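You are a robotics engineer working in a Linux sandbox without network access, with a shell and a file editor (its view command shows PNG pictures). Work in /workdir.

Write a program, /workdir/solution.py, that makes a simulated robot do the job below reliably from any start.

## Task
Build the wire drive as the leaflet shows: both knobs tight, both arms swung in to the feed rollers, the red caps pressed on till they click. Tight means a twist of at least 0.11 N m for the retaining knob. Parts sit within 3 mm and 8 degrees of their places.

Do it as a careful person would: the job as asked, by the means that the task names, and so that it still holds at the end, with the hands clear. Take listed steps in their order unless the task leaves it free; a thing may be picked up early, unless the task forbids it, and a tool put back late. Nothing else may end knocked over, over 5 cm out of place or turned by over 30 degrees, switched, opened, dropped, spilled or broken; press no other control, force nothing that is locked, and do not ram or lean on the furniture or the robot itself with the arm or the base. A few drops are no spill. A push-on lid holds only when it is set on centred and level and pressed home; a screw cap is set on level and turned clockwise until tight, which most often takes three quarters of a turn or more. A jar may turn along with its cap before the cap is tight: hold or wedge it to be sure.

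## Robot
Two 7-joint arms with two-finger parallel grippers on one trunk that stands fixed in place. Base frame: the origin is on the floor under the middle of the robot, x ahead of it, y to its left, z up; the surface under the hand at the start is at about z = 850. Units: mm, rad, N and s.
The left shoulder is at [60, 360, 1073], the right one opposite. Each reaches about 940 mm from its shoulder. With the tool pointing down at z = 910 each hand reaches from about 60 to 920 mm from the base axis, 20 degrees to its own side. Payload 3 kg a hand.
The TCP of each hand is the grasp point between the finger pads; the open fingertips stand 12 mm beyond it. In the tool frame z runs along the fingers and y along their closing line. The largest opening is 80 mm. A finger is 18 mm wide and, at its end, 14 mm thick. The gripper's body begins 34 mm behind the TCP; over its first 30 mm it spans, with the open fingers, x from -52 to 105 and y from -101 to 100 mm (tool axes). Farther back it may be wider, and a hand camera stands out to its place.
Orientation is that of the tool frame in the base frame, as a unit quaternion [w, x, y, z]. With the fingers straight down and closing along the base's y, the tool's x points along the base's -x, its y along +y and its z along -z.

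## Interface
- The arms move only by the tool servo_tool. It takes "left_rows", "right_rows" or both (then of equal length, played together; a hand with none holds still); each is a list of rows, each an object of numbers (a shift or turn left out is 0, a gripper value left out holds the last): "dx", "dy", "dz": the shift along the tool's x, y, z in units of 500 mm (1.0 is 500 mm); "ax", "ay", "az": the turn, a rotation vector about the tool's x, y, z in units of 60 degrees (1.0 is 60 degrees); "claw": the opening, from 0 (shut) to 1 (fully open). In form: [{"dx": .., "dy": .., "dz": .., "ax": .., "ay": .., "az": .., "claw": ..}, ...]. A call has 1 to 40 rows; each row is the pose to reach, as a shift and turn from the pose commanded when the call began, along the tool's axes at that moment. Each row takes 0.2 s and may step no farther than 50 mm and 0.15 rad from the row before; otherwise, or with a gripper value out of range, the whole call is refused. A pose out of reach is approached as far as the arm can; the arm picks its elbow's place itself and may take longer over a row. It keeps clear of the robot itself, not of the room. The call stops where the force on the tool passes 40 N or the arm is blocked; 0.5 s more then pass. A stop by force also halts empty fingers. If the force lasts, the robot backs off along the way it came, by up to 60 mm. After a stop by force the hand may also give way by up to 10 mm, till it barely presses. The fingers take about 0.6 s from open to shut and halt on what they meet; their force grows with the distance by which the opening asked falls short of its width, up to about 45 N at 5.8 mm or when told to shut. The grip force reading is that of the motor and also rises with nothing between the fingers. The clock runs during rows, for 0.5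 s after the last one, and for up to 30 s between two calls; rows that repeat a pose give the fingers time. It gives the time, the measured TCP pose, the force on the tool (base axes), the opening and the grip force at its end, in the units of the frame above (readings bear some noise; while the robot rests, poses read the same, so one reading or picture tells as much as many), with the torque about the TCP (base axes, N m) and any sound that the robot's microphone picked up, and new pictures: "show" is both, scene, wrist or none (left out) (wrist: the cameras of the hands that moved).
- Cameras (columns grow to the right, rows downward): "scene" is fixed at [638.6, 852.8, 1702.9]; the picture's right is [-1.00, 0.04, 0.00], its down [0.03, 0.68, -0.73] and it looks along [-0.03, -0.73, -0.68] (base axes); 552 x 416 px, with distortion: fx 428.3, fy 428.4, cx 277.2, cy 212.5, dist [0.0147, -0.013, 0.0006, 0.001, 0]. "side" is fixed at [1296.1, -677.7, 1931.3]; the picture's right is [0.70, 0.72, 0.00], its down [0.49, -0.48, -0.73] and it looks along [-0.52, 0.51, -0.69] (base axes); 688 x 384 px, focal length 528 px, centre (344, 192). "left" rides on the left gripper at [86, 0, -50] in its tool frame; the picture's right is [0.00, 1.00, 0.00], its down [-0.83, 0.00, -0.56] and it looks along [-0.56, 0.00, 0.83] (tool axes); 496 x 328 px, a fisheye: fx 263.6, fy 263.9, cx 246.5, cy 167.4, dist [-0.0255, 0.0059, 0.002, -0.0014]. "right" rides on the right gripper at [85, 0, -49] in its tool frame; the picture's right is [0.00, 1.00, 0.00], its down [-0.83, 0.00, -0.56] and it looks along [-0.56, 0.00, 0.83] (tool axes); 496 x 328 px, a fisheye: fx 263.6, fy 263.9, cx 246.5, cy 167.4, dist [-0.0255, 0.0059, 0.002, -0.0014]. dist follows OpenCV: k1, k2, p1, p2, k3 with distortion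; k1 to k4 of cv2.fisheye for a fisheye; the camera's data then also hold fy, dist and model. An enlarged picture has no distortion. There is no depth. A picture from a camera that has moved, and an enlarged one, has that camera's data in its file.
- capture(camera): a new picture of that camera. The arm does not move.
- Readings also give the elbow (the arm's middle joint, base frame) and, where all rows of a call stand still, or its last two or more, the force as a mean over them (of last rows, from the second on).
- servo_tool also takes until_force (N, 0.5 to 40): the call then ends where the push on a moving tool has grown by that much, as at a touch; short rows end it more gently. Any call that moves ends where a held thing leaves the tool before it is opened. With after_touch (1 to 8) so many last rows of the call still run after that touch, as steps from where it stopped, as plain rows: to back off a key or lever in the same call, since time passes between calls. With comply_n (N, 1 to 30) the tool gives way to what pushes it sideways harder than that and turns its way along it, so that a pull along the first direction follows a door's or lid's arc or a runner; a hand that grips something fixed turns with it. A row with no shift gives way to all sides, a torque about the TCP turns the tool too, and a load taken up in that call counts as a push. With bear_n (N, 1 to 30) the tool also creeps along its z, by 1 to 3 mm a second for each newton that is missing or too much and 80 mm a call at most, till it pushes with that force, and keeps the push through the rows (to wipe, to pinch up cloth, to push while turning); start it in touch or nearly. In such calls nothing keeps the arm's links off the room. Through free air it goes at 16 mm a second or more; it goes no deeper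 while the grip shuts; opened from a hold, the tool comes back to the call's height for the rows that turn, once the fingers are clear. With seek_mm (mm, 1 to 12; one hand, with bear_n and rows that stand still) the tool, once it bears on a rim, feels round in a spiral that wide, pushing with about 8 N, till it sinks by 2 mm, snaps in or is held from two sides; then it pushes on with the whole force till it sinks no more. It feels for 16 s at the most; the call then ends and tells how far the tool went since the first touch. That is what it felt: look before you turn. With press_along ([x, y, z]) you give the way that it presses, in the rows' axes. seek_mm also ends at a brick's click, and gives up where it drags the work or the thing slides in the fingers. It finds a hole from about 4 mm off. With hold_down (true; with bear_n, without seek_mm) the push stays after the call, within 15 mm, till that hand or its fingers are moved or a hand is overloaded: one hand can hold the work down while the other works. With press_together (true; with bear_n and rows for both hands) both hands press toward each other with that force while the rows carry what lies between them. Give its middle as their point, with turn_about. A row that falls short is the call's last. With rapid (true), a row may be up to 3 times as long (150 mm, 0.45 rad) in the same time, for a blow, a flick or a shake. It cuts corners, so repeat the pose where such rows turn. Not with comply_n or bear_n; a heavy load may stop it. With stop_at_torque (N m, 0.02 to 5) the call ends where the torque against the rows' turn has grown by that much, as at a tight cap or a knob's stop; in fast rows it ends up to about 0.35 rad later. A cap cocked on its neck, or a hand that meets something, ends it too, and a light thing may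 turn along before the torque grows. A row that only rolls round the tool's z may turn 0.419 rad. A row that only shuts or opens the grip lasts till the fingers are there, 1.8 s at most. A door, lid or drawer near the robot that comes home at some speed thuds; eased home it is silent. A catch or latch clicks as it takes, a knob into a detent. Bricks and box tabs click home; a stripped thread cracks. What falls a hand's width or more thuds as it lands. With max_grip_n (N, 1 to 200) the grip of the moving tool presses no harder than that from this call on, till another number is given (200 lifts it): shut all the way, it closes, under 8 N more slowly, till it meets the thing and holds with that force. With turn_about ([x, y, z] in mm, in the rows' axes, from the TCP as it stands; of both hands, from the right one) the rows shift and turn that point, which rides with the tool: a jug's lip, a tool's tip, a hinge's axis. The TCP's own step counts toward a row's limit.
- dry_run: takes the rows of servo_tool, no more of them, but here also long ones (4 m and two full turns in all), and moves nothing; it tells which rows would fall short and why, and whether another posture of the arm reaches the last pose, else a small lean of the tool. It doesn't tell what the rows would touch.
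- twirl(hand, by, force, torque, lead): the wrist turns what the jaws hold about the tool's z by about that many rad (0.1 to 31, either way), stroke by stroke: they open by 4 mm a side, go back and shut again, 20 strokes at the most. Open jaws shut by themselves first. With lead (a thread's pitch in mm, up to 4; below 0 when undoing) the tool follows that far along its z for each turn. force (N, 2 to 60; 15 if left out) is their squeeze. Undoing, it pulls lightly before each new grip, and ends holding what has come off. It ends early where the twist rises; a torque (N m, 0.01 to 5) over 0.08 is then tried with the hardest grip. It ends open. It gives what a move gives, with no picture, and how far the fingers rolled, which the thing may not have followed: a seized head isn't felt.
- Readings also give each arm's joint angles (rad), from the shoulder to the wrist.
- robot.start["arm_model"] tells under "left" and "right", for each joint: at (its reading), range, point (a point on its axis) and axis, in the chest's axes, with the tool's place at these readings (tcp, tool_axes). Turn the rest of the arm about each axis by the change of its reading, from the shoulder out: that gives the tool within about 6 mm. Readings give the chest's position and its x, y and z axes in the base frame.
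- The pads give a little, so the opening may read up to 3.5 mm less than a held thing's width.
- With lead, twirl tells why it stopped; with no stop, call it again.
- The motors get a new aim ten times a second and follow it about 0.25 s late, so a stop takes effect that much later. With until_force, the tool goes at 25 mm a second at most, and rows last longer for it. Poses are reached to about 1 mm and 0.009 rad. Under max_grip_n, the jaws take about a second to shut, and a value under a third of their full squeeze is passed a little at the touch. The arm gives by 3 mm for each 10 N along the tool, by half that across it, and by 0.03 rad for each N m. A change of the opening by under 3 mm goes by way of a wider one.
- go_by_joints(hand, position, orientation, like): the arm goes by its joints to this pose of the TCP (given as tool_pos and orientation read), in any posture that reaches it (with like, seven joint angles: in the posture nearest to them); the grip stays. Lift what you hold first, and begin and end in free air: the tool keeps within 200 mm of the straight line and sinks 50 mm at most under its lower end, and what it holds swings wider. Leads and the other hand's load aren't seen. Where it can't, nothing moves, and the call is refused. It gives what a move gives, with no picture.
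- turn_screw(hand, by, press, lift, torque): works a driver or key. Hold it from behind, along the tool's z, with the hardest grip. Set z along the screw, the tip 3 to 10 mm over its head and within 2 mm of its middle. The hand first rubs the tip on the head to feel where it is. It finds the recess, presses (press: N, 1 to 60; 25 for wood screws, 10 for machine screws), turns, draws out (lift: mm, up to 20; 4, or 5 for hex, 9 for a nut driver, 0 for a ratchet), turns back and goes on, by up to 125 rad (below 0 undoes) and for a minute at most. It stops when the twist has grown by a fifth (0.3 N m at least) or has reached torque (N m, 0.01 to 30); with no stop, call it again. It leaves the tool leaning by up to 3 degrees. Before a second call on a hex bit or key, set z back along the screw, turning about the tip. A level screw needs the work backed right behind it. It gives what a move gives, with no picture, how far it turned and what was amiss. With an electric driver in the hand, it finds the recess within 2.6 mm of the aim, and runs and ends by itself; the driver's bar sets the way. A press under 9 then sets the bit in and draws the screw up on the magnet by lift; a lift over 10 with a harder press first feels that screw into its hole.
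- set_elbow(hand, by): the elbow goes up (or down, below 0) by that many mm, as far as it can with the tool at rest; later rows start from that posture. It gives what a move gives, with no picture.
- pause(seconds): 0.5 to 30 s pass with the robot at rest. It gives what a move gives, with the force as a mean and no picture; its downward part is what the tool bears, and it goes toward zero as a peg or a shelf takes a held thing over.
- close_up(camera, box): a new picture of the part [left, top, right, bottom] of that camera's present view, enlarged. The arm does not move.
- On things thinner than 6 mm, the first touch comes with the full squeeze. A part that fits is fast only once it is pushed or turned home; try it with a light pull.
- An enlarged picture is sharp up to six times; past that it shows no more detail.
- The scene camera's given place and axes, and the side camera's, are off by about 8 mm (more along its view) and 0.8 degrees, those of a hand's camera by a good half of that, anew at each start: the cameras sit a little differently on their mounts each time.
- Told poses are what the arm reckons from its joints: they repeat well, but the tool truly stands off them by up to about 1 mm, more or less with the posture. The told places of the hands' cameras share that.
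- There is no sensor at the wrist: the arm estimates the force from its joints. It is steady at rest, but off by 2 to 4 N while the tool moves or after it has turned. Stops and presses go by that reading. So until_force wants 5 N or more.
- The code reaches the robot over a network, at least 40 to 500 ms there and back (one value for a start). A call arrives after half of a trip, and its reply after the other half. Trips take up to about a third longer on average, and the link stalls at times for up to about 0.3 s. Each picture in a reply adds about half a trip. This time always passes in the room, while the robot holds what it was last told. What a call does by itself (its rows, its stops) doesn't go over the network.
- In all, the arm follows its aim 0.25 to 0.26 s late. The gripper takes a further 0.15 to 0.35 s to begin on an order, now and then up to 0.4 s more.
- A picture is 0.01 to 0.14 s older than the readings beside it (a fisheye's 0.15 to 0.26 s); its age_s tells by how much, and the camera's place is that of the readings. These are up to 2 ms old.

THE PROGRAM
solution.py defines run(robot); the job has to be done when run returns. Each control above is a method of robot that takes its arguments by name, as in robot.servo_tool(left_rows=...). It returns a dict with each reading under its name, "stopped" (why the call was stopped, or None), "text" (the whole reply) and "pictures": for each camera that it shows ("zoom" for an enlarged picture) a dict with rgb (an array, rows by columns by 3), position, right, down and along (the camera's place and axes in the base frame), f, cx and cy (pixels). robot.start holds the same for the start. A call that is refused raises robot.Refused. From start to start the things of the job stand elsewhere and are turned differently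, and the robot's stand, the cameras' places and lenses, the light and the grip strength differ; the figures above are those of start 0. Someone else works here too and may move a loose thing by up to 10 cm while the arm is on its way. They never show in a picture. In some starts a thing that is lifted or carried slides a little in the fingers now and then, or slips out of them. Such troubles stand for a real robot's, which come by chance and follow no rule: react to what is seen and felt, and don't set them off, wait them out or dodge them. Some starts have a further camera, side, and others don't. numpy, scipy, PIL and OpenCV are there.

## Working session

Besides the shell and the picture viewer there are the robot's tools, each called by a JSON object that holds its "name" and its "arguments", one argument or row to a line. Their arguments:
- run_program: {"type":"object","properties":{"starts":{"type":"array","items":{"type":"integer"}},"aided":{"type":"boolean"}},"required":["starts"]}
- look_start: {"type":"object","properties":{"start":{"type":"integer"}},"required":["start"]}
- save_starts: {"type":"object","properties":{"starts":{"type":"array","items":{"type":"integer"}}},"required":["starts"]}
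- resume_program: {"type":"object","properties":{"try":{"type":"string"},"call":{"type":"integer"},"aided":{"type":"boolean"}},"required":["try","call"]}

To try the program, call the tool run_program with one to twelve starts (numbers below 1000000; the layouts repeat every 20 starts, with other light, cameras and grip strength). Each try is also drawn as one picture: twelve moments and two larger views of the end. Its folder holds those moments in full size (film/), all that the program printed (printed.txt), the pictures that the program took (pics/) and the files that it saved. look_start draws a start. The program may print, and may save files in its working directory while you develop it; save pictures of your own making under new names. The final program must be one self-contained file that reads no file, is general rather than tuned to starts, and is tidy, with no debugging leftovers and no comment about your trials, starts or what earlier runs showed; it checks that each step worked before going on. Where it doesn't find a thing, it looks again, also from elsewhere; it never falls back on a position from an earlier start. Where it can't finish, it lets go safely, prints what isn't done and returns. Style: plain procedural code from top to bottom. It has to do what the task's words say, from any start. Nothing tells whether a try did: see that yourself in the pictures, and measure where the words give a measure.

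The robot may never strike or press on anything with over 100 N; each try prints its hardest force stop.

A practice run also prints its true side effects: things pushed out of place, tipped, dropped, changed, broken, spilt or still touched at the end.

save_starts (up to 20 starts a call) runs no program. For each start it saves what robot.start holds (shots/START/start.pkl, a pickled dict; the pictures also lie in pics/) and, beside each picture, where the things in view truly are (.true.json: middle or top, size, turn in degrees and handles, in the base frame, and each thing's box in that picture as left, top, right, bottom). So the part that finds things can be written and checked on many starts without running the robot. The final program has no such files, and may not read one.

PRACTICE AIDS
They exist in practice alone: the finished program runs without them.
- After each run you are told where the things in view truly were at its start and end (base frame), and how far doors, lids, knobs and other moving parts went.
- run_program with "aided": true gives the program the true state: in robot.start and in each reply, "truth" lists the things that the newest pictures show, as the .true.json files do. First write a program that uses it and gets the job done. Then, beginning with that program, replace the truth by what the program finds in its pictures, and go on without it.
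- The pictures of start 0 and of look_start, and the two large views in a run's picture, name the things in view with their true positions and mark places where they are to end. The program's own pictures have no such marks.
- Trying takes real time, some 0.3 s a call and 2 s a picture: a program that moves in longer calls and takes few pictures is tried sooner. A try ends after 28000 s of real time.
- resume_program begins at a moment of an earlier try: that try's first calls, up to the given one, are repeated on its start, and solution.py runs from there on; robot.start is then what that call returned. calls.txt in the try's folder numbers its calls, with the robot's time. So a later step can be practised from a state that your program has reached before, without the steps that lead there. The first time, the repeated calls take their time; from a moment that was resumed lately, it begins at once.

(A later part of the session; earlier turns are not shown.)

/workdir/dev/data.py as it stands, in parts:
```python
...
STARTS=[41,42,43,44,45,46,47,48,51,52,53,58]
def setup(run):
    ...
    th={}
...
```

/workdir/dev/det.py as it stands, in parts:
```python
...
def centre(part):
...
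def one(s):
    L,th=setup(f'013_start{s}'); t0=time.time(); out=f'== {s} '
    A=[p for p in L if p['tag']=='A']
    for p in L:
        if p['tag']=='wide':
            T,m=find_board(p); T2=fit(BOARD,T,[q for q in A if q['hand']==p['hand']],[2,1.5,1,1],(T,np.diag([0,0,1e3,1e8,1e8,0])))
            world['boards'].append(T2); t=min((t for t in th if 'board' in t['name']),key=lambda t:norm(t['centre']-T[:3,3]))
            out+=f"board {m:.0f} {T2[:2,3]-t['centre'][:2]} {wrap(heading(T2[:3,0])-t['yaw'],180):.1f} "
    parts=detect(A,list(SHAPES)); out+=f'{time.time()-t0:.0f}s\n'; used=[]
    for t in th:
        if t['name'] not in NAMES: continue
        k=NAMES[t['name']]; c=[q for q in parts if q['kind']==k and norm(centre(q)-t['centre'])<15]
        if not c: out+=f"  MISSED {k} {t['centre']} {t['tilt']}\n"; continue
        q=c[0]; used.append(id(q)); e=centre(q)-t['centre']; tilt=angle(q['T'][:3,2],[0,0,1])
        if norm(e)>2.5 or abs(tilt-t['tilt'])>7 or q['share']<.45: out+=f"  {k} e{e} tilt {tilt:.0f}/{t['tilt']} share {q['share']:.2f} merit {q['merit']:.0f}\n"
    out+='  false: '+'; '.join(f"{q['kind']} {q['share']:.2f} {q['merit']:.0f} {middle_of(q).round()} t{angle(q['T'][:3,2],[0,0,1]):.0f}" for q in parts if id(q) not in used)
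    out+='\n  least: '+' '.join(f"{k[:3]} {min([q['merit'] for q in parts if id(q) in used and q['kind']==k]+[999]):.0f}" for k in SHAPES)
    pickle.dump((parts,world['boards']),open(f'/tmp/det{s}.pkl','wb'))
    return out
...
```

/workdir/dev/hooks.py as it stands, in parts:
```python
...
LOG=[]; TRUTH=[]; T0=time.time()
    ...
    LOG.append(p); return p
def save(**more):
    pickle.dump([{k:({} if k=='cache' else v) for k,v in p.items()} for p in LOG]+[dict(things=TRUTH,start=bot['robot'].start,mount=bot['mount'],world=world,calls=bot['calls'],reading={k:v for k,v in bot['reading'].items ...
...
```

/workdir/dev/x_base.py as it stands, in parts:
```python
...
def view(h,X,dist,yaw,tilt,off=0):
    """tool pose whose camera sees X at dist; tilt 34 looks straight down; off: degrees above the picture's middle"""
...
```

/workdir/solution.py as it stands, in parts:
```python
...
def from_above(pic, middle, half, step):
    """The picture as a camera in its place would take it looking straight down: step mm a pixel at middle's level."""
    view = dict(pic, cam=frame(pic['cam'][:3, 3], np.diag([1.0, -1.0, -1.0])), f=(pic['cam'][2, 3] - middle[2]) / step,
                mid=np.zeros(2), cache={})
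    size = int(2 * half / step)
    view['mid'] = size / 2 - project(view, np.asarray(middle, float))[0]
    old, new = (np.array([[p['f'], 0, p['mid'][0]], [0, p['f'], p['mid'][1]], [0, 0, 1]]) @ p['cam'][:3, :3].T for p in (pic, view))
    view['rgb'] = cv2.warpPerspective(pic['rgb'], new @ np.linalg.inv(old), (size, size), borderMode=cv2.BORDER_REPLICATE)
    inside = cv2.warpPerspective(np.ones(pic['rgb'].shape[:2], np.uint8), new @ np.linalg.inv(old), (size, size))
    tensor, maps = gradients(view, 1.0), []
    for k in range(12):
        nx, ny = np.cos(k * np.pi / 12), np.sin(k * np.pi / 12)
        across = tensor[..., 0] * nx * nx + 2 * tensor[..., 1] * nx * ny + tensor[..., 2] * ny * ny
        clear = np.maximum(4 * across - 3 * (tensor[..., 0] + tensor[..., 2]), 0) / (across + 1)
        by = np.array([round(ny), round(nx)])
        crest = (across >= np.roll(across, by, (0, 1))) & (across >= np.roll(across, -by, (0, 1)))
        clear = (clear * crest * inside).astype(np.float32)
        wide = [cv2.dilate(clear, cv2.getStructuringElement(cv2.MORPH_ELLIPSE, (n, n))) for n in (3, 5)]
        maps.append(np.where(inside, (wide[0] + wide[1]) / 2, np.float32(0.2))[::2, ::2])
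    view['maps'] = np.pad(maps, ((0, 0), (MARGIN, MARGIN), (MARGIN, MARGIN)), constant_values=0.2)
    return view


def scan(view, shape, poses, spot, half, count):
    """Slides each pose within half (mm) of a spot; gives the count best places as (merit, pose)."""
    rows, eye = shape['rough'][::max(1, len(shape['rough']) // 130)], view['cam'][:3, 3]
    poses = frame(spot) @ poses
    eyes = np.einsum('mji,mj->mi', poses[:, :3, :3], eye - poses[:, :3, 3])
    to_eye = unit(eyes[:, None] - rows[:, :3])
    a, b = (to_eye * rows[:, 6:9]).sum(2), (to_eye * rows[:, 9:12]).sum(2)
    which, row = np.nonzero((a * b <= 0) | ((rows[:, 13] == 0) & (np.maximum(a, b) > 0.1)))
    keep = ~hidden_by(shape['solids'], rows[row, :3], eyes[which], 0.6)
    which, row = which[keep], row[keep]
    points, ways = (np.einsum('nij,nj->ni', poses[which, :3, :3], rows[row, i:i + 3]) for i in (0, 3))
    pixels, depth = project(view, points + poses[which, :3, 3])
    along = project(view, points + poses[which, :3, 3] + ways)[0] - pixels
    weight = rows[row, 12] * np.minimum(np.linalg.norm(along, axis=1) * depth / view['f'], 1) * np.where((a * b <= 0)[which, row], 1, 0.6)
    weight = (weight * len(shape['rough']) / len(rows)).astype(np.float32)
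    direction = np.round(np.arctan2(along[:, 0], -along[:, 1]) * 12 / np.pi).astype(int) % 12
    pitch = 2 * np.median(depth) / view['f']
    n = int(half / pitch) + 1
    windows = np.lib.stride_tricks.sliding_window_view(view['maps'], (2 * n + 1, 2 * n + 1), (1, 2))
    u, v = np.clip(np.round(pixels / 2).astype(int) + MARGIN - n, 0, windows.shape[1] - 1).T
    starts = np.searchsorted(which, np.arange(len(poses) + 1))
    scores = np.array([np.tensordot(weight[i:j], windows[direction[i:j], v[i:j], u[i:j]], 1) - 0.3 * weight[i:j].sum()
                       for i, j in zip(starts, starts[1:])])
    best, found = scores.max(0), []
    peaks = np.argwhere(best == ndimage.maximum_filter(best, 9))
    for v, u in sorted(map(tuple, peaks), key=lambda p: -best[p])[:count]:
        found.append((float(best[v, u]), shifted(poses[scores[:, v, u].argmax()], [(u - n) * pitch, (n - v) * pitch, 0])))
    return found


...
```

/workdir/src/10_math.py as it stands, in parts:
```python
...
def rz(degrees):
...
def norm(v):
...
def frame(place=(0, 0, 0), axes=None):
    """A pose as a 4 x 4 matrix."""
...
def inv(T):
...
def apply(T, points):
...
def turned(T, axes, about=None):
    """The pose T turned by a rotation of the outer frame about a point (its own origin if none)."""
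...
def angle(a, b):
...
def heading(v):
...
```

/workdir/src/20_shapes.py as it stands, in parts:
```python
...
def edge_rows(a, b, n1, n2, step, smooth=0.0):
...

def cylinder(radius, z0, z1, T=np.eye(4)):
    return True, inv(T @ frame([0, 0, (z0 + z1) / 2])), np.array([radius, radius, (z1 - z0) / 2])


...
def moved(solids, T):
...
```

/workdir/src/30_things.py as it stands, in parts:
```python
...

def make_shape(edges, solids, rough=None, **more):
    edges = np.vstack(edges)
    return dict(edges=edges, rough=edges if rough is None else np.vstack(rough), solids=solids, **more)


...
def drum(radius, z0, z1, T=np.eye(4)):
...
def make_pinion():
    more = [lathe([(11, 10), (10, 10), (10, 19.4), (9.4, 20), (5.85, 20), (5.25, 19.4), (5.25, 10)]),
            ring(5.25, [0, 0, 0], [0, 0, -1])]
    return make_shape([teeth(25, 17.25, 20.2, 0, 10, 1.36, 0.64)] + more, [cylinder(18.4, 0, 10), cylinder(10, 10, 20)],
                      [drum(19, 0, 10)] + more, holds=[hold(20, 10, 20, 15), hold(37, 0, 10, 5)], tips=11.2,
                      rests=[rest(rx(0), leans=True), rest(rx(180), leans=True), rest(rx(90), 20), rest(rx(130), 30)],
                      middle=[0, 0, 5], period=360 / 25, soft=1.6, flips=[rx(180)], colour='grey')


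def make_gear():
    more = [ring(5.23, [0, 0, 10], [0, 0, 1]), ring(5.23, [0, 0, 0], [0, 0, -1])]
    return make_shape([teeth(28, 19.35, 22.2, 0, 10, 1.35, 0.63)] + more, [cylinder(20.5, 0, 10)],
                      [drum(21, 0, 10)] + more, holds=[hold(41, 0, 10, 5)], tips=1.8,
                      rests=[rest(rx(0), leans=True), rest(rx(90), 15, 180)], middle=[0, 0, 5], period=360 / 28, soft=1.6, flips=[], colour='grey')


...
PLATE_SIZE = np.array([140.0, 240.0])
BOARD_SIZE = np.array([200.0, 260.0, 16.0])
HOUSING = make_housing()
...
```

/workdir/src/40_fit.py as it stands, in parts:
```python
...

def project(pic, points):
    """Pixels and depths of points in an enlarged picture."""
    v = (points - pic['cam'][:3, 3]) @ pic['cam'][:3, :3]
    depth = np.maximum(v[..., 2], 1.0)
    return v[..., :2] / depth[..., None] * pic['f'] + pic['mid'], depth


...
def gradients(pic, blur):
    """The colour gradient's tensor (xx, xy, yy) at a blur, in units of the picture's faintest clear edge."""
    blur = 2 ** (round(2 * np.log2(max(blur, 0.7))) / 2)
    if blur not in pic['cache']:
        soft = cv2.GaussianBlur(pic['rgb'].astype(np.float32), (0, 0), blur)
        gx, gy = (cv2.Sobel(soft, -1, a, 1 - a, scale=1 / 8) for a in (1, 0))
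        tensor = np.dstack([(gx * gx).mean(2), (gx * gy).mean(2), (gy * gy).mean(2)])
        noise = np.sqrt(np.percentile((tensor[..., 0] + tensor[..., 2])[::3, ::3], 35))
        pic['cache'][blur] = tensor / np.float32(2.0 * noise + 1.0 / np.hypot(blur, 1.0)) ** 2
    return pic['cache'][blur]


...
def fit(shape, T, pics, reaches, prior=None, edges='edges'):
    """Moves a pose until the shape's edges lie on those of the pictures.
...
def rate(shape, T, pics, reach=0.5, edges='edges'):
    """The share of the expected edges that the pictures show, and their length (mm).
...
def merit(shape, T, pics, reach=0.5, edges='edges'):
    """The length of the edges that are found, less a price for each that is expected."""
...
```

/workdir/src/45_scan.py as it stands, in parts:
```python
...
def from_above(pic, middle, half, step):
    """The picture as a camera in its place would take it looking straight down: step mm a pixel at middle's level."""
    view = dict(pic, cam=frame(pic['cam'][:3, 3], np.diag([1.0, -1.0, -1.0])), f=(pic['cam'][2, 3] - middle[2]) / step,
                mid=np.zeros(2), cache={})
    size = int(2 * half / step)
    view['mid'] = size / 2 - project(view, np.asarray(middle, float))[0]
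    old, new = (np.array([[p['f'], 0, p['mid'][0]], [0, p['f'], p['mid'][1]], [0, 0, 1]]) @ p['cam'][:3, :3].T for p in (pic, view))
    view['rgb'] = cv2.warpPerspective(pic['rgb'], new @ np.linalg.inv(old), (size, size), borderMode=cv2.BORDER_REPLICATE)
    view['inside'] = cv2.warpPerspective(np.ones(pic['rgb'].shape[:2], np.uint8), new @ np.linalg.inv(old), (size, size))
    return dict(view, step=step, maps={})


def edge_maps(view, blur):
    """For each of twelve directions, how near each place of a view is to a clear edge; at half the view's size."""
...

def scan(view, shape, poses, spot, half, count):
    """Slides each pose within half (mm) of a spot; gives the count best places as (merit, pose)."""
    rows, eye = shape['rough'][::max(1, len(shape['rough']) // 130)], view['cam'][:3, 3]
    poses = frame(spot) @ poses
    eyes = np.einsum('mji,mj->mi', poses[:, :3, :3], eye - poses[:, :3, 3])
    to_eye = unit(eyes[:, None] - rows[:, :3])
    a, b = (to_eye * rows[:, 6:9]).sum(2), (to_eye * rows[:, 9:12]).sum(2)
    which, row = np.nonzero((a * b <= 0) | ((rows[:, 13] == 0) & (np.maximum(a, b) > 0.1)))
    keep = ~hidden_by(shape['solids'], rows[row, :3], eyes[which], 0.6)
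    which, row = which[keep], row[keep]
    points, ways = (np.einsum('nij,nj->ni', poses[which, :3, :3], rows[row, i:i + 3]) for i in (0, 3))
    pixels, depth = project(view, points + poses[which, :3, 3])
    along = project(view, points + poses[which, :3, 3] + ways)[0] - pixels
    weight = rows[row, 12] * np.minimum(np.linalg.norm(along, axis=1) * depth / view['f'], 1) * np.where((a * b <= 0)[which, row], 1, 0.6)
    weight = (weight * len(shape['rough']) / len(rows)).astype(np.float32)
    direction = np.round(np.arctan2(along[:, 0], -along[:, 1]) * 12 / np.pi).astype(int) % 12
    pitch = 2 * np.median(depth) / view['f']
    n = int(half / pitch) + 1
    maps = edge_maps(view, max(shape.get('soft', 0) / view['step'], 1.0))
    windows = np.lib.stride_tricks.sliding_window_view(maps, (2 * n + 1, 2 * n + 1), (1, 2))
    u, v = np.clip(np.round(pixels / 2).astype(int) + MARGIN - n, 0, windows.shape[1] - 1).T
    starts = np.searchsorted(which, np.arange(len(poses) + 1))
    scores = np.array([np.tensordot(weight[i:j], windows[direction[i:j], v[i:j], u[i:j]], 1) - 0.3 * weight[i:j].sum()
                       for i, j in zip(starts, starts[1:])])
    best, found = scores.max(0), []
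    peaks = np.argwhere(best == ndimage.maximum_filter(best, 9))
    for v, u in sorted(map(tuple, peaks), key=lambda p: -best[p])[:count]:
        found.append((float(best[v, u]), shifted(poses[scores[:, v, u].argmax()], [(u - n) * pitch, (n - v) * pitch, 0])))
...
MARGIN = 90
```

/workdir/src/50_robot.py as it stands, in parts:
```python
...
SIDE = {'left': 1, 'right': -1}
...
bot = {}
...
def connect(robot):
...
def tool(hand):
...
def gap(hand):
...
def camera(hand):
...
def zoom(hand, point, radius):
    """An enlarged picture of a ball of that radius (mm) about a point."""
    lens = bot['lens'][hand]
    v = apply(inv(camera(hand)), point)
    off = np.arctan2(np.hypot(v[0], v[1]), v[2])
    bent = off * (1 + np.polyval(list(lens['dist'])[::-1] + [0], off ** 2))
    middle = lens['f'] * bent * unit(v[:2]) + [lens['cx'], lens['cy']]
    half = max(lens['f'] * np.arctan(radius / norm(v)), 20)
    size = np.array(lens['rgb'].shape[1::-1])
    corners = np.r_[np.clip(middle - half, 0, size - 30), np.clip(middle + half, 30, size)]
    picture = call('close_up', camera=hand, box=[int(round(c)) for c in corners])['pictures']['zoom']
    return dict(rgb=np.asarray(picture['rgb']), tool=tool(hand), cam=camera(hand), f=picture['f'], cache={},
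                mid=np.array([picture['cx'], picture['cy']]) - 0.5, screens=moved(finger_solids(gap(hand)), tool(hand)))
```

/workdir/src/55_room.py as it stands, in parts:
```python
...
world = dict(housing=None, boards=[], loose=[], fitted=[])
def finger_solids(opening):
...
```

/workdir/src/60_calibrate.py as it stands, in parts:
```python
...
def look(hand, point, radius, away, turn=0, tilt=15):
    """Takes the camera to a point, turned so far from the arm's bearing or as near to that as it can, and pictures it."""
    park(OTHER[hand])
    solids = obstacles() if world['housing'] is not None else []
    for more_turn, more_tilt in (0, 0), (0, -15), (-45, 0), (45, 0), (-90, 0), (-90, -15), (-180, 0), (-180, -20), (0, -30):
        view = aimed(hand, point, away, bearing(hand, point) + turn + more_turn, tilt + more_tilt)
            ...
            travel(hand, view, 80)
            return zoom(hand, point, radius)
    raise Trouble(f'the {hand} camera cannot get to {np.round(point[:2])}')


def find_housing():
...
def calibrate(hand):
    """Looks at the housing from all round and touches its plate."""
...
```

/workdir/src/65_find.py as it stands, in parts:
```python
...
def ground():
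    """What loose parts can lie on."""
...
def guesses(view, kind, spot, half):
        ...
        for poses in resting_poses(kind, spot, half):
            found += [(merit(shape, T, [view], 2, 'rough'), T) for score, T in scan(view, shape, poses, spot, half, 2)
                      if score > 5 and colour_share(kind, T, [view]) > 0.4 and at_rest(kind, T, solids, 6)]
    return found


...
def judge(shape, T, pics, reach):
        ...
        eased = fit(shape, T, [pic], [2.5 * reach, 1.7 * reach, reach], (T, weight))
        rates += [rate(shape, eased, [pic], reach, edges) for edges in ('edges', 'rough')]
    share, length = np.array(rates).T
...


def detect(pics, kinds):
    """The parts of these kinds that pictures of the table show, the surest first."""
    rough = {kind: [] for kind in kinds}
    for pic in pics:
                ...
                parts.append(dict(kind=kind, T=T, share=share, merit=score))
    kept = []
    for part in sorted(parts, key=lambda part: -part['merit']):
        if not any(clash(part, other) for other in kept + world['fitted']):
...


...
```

```bash
cd /workdir && export OMP_NUM_THREADS=1 OPENBLAS_NUM_THREADS=1; python - <<'E'
s=open('src/20_shapes.py').read()
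s=s.replace('''def cylinder(''','''def fringe(count, root, tip, z0, z1):
    """The lines that teeth give, however they are turned: spokes on both faces and uprights round the rim."""
    rows = []
    for k in range(count):
        way = rz(360 * k / count)[:, 0]
        rows += edge_rows(tip * way + [0, 0, z0], tip * way + [0, 0, z1], way, way, 10)
        for z, up in (z0, [0, 0, -1]), (z1, [0, 0, 1]):
            rows += edge_rows(root * way + [0, 0, z], tip * way + [0, 0, z], up, up, 10)
    return np.array(rows)


def cylinder(''')
open('src/20_shapes.py','w').write(s)
s=open('src/30_things.py').read()
s=s.replace('''def make_shape(edges, solids, rough=None, **more):
    edges = np.vstack(edges)
    return dict(edges=edges, rough=edges if rough is None else np.vstack(rough), solids=solids, **more)''','''def make_shape(edges, solids, rough=None, pattern=None, **more):
    """edges are for the last fit, rough ones for the first, and the pattern is what a search looks for."""
    return dict(edges=np.vstack(edges), rough=np.vstack(rough or edges), pattern=np.vstack(pattern or rough or edges), solids=solids, **more)''')
s=s.replace("[drum(19, 0, 10)] + more,","[drum(19, 0, 10)] + more, [fringe(53, 17.25, 20.2, 0, 10)] + more,").replace("[drum(21, 0, 10)] + more,","[drum(21, 0, 10)] + more, [fringe(59, 19.35, 22.2, 0, 10)] + more,")
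open('src/30_things.py','w').write(s)
s=open('src/45_scan.py').read()
s=s.replace("shape['rough'][::max(1, len(shape['rough']) // 130)]","shape['pattern'][::max(1, len(shape['pattern']) // 130)]").replace("len(shape['rough']) / len(rows)","len(shape['pattern']) / len(rows)")
i=s.index("    view['inside'] = "); j=s.index('def scan(')
s=s[:i]+'''    inside = cv2.warpPerspective(np.ones(pic['rgb'].shape[:2], np.uint8), new @ np.linalg.inv(old), (size, size))
    if 'known' in pic:
        view['known'] = cv2.warpPerspective(pic['known'], new @ np.linalg.inv(old), (size, size))
    tensor, maps = gradients(view, 1.0), []
    for k in range(12):
        nx, ny = np.cos(k * np.pi / 12), np.sin(k * np.pi / 12)
        across = tensor[..., 0] * nx * nx + 2 * tensor[..., 1] * nx * ny + tensor[..., 2] * ny * ny
        clear = np.maximum(4 * across - 3 * (tensor[..., 0] + tensor[..., 2]), 0) / (across + 1)
        by = np.array([round(ny), round(nx)])
        crest = (across >= np.roll(across, by, (0, 1))) & (across >= np.roll(across, -by, (0, 1)))
        clear = (clear * crest * inside).astype(np.float32)
        wide = [cv2.dilate(clear, cv2.getStructuringElement(cv2.MORPH_ELLIPSE, (n, n))) for n in (3, 5)]
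        maps.append(np.where(inside, (wide[0] + wide[1]) / 2, np.float32(0.2))[::2, ::2])
    view['maps'] = np.pad(maps, ((0, 0), (MARGIN, MARGIN), (MARGIN, MARGIN)), constant_values=0.2)
    return view


'''+s[j:]
s=s.replace("    maps = edge_maps(view, max(shape.get('soft', 0) / view['step'], 1.0))\n","").replace("sliding_window_view(maps,","sliding_window_view(view['maps'],")
open('src/45_scan.py','w').write(s)

s=open('src/40_fit.py').read()
s=s.replace("""        pic['cache'][blur] = tensor / np.float32(2.0 * noise + 1.0 / np.hypot(blur, 1.0)) ** 2
""","""        faint = 2.0 * noise + 1.0 / np.hypot(blur, 1.0)
        if 'known' in pic:
            faint = (faint + WEBER * soft.mean(2) / np.hypot(blur, 1.0) + 999.0 * pic['known'])[..., None]
        pic['cache'][blur] = (tensor / faint ** 2).astype(np.float32)
""")
s=s.replace('def project(','WEBER = 0.02\n\n\ndef project(')
open('src/40_fit.py','w').write(s)

s=open('src/65_find.py').read()
s=s.replace("merit(shape, T, [view], 2, 'rough')","merit(shape, T, [view], 2, 'pattern')").replace("""        rates += [rate(shape, eased, [pic], reach, edges) for edges in ('edges', 'rough')]""","""        rates += [rate(shape, eased, [pic], reach), rate(shape, eased, [pic], 1.6, 'pattern')]""")
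s=s.replace('''def detect(pics, kinds):
    """The parts of these kinds that pictures of the table show, the surest first."""
''','''def discount_known(pic):
    """The picture, with the edges of the boards and the housing's plate set aside, and faint ones on bright ground."""
    known = np.zeros(pic['rgb'].shape[:2], np.uint8)
    rims = [(T, BOARD_SIZE[:2] / 2, z) for T in world['boards'] for z in (15.5, 0)] + [(world['housing'], PLATE_SIZE / 2, -0.5)]
    for T, (x, y), z in rims:
        corners = apply(T, [[-x, -y, z], [x, -y, z], [x, y, z], [-x, y, z]])
        for a, b in zip(corners, np.roll(corners, 1, 0)):
            pixels, depth = project(pic, np.linspace(a, b, 30))
            if depth.max() > 100 and (z != 0 or np.cross(b - a, pic['cam'][:3, 3] - a)[2] > 0):
                width = 2.6 * pic['f'] / norm(pic['point'] - pic['cam'][:3, 3])
                cv2.polylines(known, [pixels[depth > 100].round().astype(np.int32)], False, 1, round(width))
    return dict(pic, known=known, cache={})


def detect(pics, kinds):
    """The parts of these kinds that pictures of the table show, the surest first."""
    pics = [discount_known(pic) for pic in pics]
''')
s=s.replace("    kept = []\n","    bot['dbg']=(rough,parts)\n    kept = []\n")
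open('src/65_find.py','w').write(s)

s=open('dev/det.py').read()
s=s.replace('''        if not c: out+=f"  MISSED {k} {t['centre']} {t['tilt']}\\n"; continue''','''        if not c:
            R,P=bot['dbg']; g=[(i,round(m),round(angle(T[:3,2],[0,0,1]))) for i,(m,T) in enumerate(R[k]) if norm(centre(dict(kind=k,T=T))[:2]-t['centre'][:2])<10][:4]
            out+=f"  MISSED {k} {t['centre']} {t['tilt']} guesses {g} fits {[(q['kind'],round(q['merit']),round(q['share'],2)) for q in P if norm(centre(q)-t['centre'])<30]}\\n"; continue''').replace("for q in parts if id(q) not in used)","for q in parts if id(q) not in used and q['merit']>18)").replace("q['share']<.45","q['merit']<40")
open('dev/det.py','w').write(s)
E
python dev/det.py
```

```text
== 41 board 523 [ 1.12 -1.  ] 0.1 board 380 [0.85 0.35] 0.5 16s
  MISSED cap [444.0, -423.0, 860.0] 88 guesses [(3, 23, 129), (4, 15, 180), (5, 14, 0), (7, 8, 165)] fits []
  false: knob 0.36 42 [399. 350. 856.] t176; knob 0.33 31 [ 400. -350.  856.] t178
  least: inl 78 mid 78 pin 54 gea 66 rol 70 kno 69 arm 186 cap 70
== 42 board 280 [-0.84 -0.9 ] -0.4 board 364 [0.74 1.19] -0.0 16s
  middle guide e[-1.84 -1.23  1.4 ] tilt 0/0 share 0.57 merit 56
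  MISSED pinion [495.0, 256.0, 870.0] 51 guesses [(32, -4, 90), (48, -12, 90)] fits []
  MISSED gear [587.0, 134.0, 855.0] 0 guesses [(10, -4, 27)] fits []
  arm e[ 0.65 -1.02 -2.58] tilt 29/31 share 0.58 merit 155
  MISSED gear [482.0, -14.0, 855.0] 0 guesses [] fits []
  false: knob 0.34 34 [ 450. -151.  856.] t177; knob 0.32 27 [ 449. -450.  856.] t177; middle guide 0.32 21 [ 460. -416.  873.] t93; middle guide 0.38 19 [ 613. -158.  915.] t1
  least: inl 76 mid 56 pin 999 gea 999 rol 65 kno 44 arm 136 cap 48
== 43 board 401 [ 0.78 -0.71] -0.3 board 446 [ 0.25 -1.27] -0.4 16s
  inlet guide e[ 0.04  0.13 -2.21] tilt 89/0 share 0.36 merit 36
  MISSED pinion [700.0, 351.0, 876.0] 0 guesses [(37, -7, 90), (59, -15, 90), (61, -15, 90), (87, -22, 90)] fits []
  gear e[-1.4   1.6   1.57] tilt 2/0 share 0.25 merit 12
  MISSED gear [712.0, 242.0, 871.0] 0 guesses [(72, -21, 0), (83, -26, 0)] fits []
  false: knob 0.35 39 [ 450. -250.  856.] t177; knob 0.32 27 [ 451. -100.  856.] t176; knob 0.30 25 [401. 402. 856.] t178
  least: inl 36 mid 64 pin 999 gea 12 rol 76 kno 78 arm 168 cap 52
== 44 board 372 [-1.45 -1.45] -0.5 board 596 [ 0.44 -0.43] -0.1 15s
  MISSED pinion [521.0, 265.0, 876.0] 0 guesses [(111, -26, 90)] fits []
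  MISSED gear [614.0, 297.0, 871.0] 0 guesses [] fits []
  MISSED roller [594.0, -367.0, 856.0] 0 guesses [(0, 69, 0), (2, 63, 15), (121, -15, 0)] fits []
  arm e[-0.56 -0.11 -4.24] tilt 14/25 share 0.44 merit 112
  MISSED knob [438.0, -192.0, 862.0] 43 guesses [(10, 30, 45), (17, 25, 15), (20, 25, 15), (31, 15, 27)] fits []
  cap e[ 0.44 -0.96  0.1 ] tilt 1/0 share 0.43 merit 32
  false: knob 0.34 34 [400. -51. 856.] t178; roller 0.36 24 [590. -59. 869.] t89; knob 0.31 21 [539. -58. 914.] t90; knob 0.29 19 [ 399. -201.  856.] t178
  least: inl 67 mid 61 pin 999 gea 67 rol 55 kno 78 arm 112 cap 32
== 45 board 413 [-0.22 -0.99] -0.2 board 563 [ 0.33 -0.25] 0.0 16s
  MISSED pinion [628.0, 193.0, 860.0] 0 guesses [(71, -17, 90), (83, -20, 129), (91, -22, 90), (99, -23, 141)] fits []
  knob e[-1.18 -1.07  2.29] tilt 177/180 share 0.51 merit 94
  cap e[ 0.37 -1.95  2.05] tilt 2/0 share 0.57 merit 53
  false: knob 0.37 44 [ 499. -250.  857.] t178; middle guide 0.36 27 [ 562. -384.  881.] t88
  least: inl 56 mid 61 pin 999 gea 95 rol 67 kno 80 arm 156 cap 53
== 46 board 412 [0.52 0.57] -0.2 board 575 [0.63 0.68] 0.4 16s
  MISSED pinion [543.0, 1.0, 860.0] 0 guesses [(133, -30, 90)] fits []
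  false: 
  least: inl 89 mid 80 pin 999 gea 85 rol 98 kno 65 arm 193 cap 63
== 47 board 467 [-0.16  0.42] -0.3 board 507 [-0.3   0.23] -0.4 14s
  inlet guide e[-0.55 -0.16  2.8 ] tilt 89/90 share 0.75 merit 118
  pinion e[-1.2  -0.2   5.09] tilt 7/0 share 0.27 merit 22
  MISSED gear [679.0, 415.0, 865.0] 32 guesses [(3, 8, 27)] fits []
  MISSED gear [529.0, 288.0, 871.0] 0 guesses [(67, -14, 0)] fits []
  cap e[-0.5   2.2   2.56] tilt 179/180 share 0.72 merit 68
  false: knob 0.32 31 [ 499. -250.  860.] t166; knob 0.32 31 [ 449. -250.  857.] t178; knob 0.32 28 [449. -99. 856.] t179
  least: inl 118 mid 58 pin 22 gea 999 rol 75 kno 75 arm 176 cap 60
== 48 board 306 [ 0.18 -1.23] 0.0 board 531 [-0.37  0.5 ] -0.2 15s
  MISSED pinion [578.0, 230.0, 860.0] 0 guesses [(39, -10, 165), (82, -18, 129), (89, -22, 129), (100, -24, 90)] fits []
  roller e[-1.34 -1.03  2.76] tilt 46/46 share 0.60 merit 87
  MISSED gear [720.0, 277.0, 871.0] 0 guesses [(69, -15, 0)] fits []
  cap e[-0.3   0.34  3.34] tilt 1/0 share 0.71 merit 63
  knob e[-0.7  -0.02  3.86] tilt 2/0 share 0.33 merit 41
  cap e[-0.44 -0.79  0.23] tilt 3/0 share 0.47 merit 39
  false: knob 0.36 41 [500. -50. 856.] t177; knob 0.34 38 [499. 452. 856.] t178; knob 0.31 26 [500. 301. 856.] t178; knob 0.30 24 [ 499. -200.  856.] t176; roller 0.33 18 [704. 192. 918.] t94
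  least: inl 94 mid 63 pin 999 gea 68 rol 87 kno 41 arm 162 cap 39
== 51 board 328 [ 0.92 -0.88] -0.0 board 499 [ 0.09 -0.31] 0.1 14s
  MISSED pinion [610.0, 94.0, 860.0] 0 guesses [(65, -18, 90), (90, -24, 129), (135, -32, 141)] fits []
  MISSED gear [700.0, 339.0, 855.0] 0 guesses [] fits []
  MISSED gear [555.0, 15.0, 855.0] 0 guesses [(89, -22, 90)] fits []
  false: 
  least: inl 48 mid 107 pin 999 gea 999 rol 66 kno 71 arm 179 cap 59
== 52 board 453 [-0.64 -0.56] -0.2 board 444 [ 0.73 -0.25] -0.2 16s
  MISSED gear [705.0, 537.0, 855.0] 0 guesses [(9, 3, 0), (10, 3, 15)] fits []
  false: knob 0.34 32 [500.   1. 855.] t178
  least: inl 95 mid 101 pin 120 gea 90 rol 70 kno 87 arm 187 cap 54
== 53 board 473 [ 0.34 -0.33] -0.0 board 259 [ 0.67 -0.41] -0.7 16s
  middle guide e[-0.6  -0.16 -0.02] tilt 1/0 share 0.50 merit 24
  MISSED pinion [483.0, 110.0, 860.0] 0 guesses [(45, -14, 90)] fits []
  MISSED gear [669.0, 212.0, 867.0] 39 guesses [(1, 14, 39)] fits []
  MISSED gear [586.0, 311.0, 871.0] 0 guesses [] fits []
  cap e[0.5  0.57 0.35] tilt 92/90 share 0.46 merit 33
  false: knob 0.28 19 [449. 101. 856.] t178
  least: inl 60 mid 24 pin 999 gea 999 rol 94 kno 79 arm 93 cap 33
== 58 board 545 [ 0.16 -0.5 ] 0.0 board 466 [ 0.31 -0.14] -0.0 15s
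  MISSED gear [719.0, 146.0, 863.0] 24 guesses [(1, 20, 39), (6, 2, 15)] fits []
  gear e[-1.28  0.62  1.32] tilt 46/43 share 0.26 merit 13
  cap e[-0.58 -0.46  3.08] tilt 1/0 share 0.67 merit 65
  false: 
  least: inl 101 mid 78 pin 75 gea 13 rol 49 kno 85 arm 210 cap 62
```

```bash
cd /workdir && python - <<'E'
s=open('src/50_robot.py').read()
s=s.replace('''    return dict(rgb=np.asarray(picture['rgb']), tool=tool(hand), cam=camera(hand), f=picture['f'], cache={},
                mid=np.array([picture['cx'], picture['cy']]) - 0.5, screens=moved(finger_solids(gap(hand)), tool(hand)))
''','''    return dict(rgb=np.asarray(picture['rgb']), tool=tool(hand), cam=camera(hand), f=picture['f'], cache={},
                mid=np.array([picture['cx'], picture['cy']]) - 0.5, screens=moved(finger_solids(gap(hand)), tool(hand)),
                point=np.array(point, float), radius=radius)


def mosaic(hand, point, radius):
    """The same, twice as fine: put together from four enlarged pictures."""
    cam, half = camera(hand), 500
    v = apply(inv(cam), point)
    f = half * v[2] / radius
    mid, rgb = half - f * v[:2] / v[2], np.zeros((2 * half, 2 * half, 3), np.uint8)
    for i, j in itertools.product((0, 1), (0, 1)):
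        piece = zoom(hand, apply(cam, v + radius * np.array([i - 0.5, j - 0.5, 0])), 0.53 * radius)
        scale = f / piece['f']
        into = np.c_[scale * np.eye(2), mid - scale * piece['mid'] - [i * half, j * half]]
        rgb[j * half:(j + 1) * half, i * half:(i + 1) * half] = cv2.warpAffine(piece['rgb'], into, (half, half), borderMode=cv2.BORDER_REPLICATE)
    return dict(piece, rgb=rgb, f=f, mid=mid, point=np.array(point, float), radius=radius)
''')
open('src/50_robot.py','w').write(s)
s=open('src/60_calibrate.py').read()
s=s.replace("return zoom(hand, point, radius)\n    raise","return (mosaic if 100 < radius < 200 else zoom)(hand, point, radius)\n    raise")
open('src/60_calibrate.py','w').write(s)
s=open('dev/hooks.py').read()
s=s.replace('''def save(''','''_mosaic=mosaic
def mosaic(hand,point,radius):
    p=_mosaic(hand,point,radius); p['truth']=[t for q in LOG[-4:] for t in q['truth'] or []]; del LOG[-4:]; LOG.append(p); return p
def save(''')
open('dev/hooks.py','w').write(s)
E
cat > dev/t_survey2.py <<'E'
NAMES={'inlet wire guide':'inlet guide','middle wire guide':'middle guide','drive pinion':'pinion','gear wheel':'gear','feed roller':'roller','retaining knob':'knob','pressure arm':'arm','pivot cap':'cap'}
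def run(robot):
    connect(robot); rng=np.random.default_rng(1)
    try:
        bot['tag']='first'; find_housing()
        bot['tag']='H'
        for h in SIDE: calibrate(h)
        H=world['housing']
        for h in ('right','left'):
            s=SIDE[h]
            bot['tag']='wide'; look(h,apply(H,[0,305*s,-34]),230,380)
            bot['tag']='A'; n=len(LOG)
            for x,y in [(-125,410),(55,410),(55,250),(-125,250),(-125,85),(55,85)]:
                try: look(h,apply(H,[x,y*s,-36]),130,300,0,18)
                except Trouble as e: print(x,y,e)
            th={(t['name'],tuple(np.round(np.array(t['centre'])/4))):t for p in LOG[n:] for t in p['truth'] if t['name'] in NAMES and (t['centre'][1]-H[1,3])*s>0}
            for t in sorted(th.values(),key=lambda t:t['centre'][1]):
                bot['tag']='C '+NAMES[t['name']]; c=np.array(t['centre'])+rng.uniform(-2,2,3)
                for turn in (0,-90):
                    try: look(h,c,62 if 'arm' in t['name'] else 45,190,turn,12)
                    except Trouble as e: print(t['name'],e)
    except Exception: traceback.print_exc()
    save()
E
cp src/45_scan.py /tmp/45_try.py; cp src/40_fit.py /tmp/40_try.py
python - <<'E'
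exec(open('/workdir/dev/data.py').read())
for s in STARTS:
    L,th=setup(f'013_start{s}'); pic=L[0]; spot=pic['point']
    poses = np.array([frame(axes=rz(yaw)) for yaw in range(0, 360, 3)]); fits=[]
    for _, T in scan(from_above(pic, spot, 330, 1.5), HOUSING, poses, spot, 220, 4):
        for start in T, turned(T, rz(180)):
            fits.append(fit(HOUSING, start, [pic], [8, 6, 5, 4, 3, 2, 2], (start, np.diag([0, 0, 0, 1e5, 1e5, 0])), 'rough'))
    print(s,sorted([(round(merit(HOUSING,T,[pic],1.5,'rough')),round(heading(T[:3,0]))) for T in fits])[::-1][:4])
E
python dev/build.py hooks.py t_survey2.py
```

```text
41 [(627, 0), (511, 180), (65, 0), (53, 180)]
42 [(644, 0), (558, -180), (175, 180), (152, 0)]
43 [(628, 0), (526, -180), (93, -180), (86, 0)]
44 [(600, 0), (518, 180), (120, 180), (70, 0)]
45 [(543, 0), (467, -180), (191, 0), (158, -180)]
46 [(565, 0), (470, -180), (188, -180), (140, 0)]
47 [(682, 0), (556, -180), (125, -180), (114, 0)]
48 [(567, 0), (491, -180), (125, -180), (121, 0)]
51 [(570, 0), (446, -180), (61, -4), (55, 0)]
52 [(592, 0), (482, -180), (57, -180), (29, 0)]
53 [(660, 0), (551, 180), (200, 180), (159, 0)]
58 [(548, 0), (460, 180), (237, 180), (188, 0)]
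1189 lines
```

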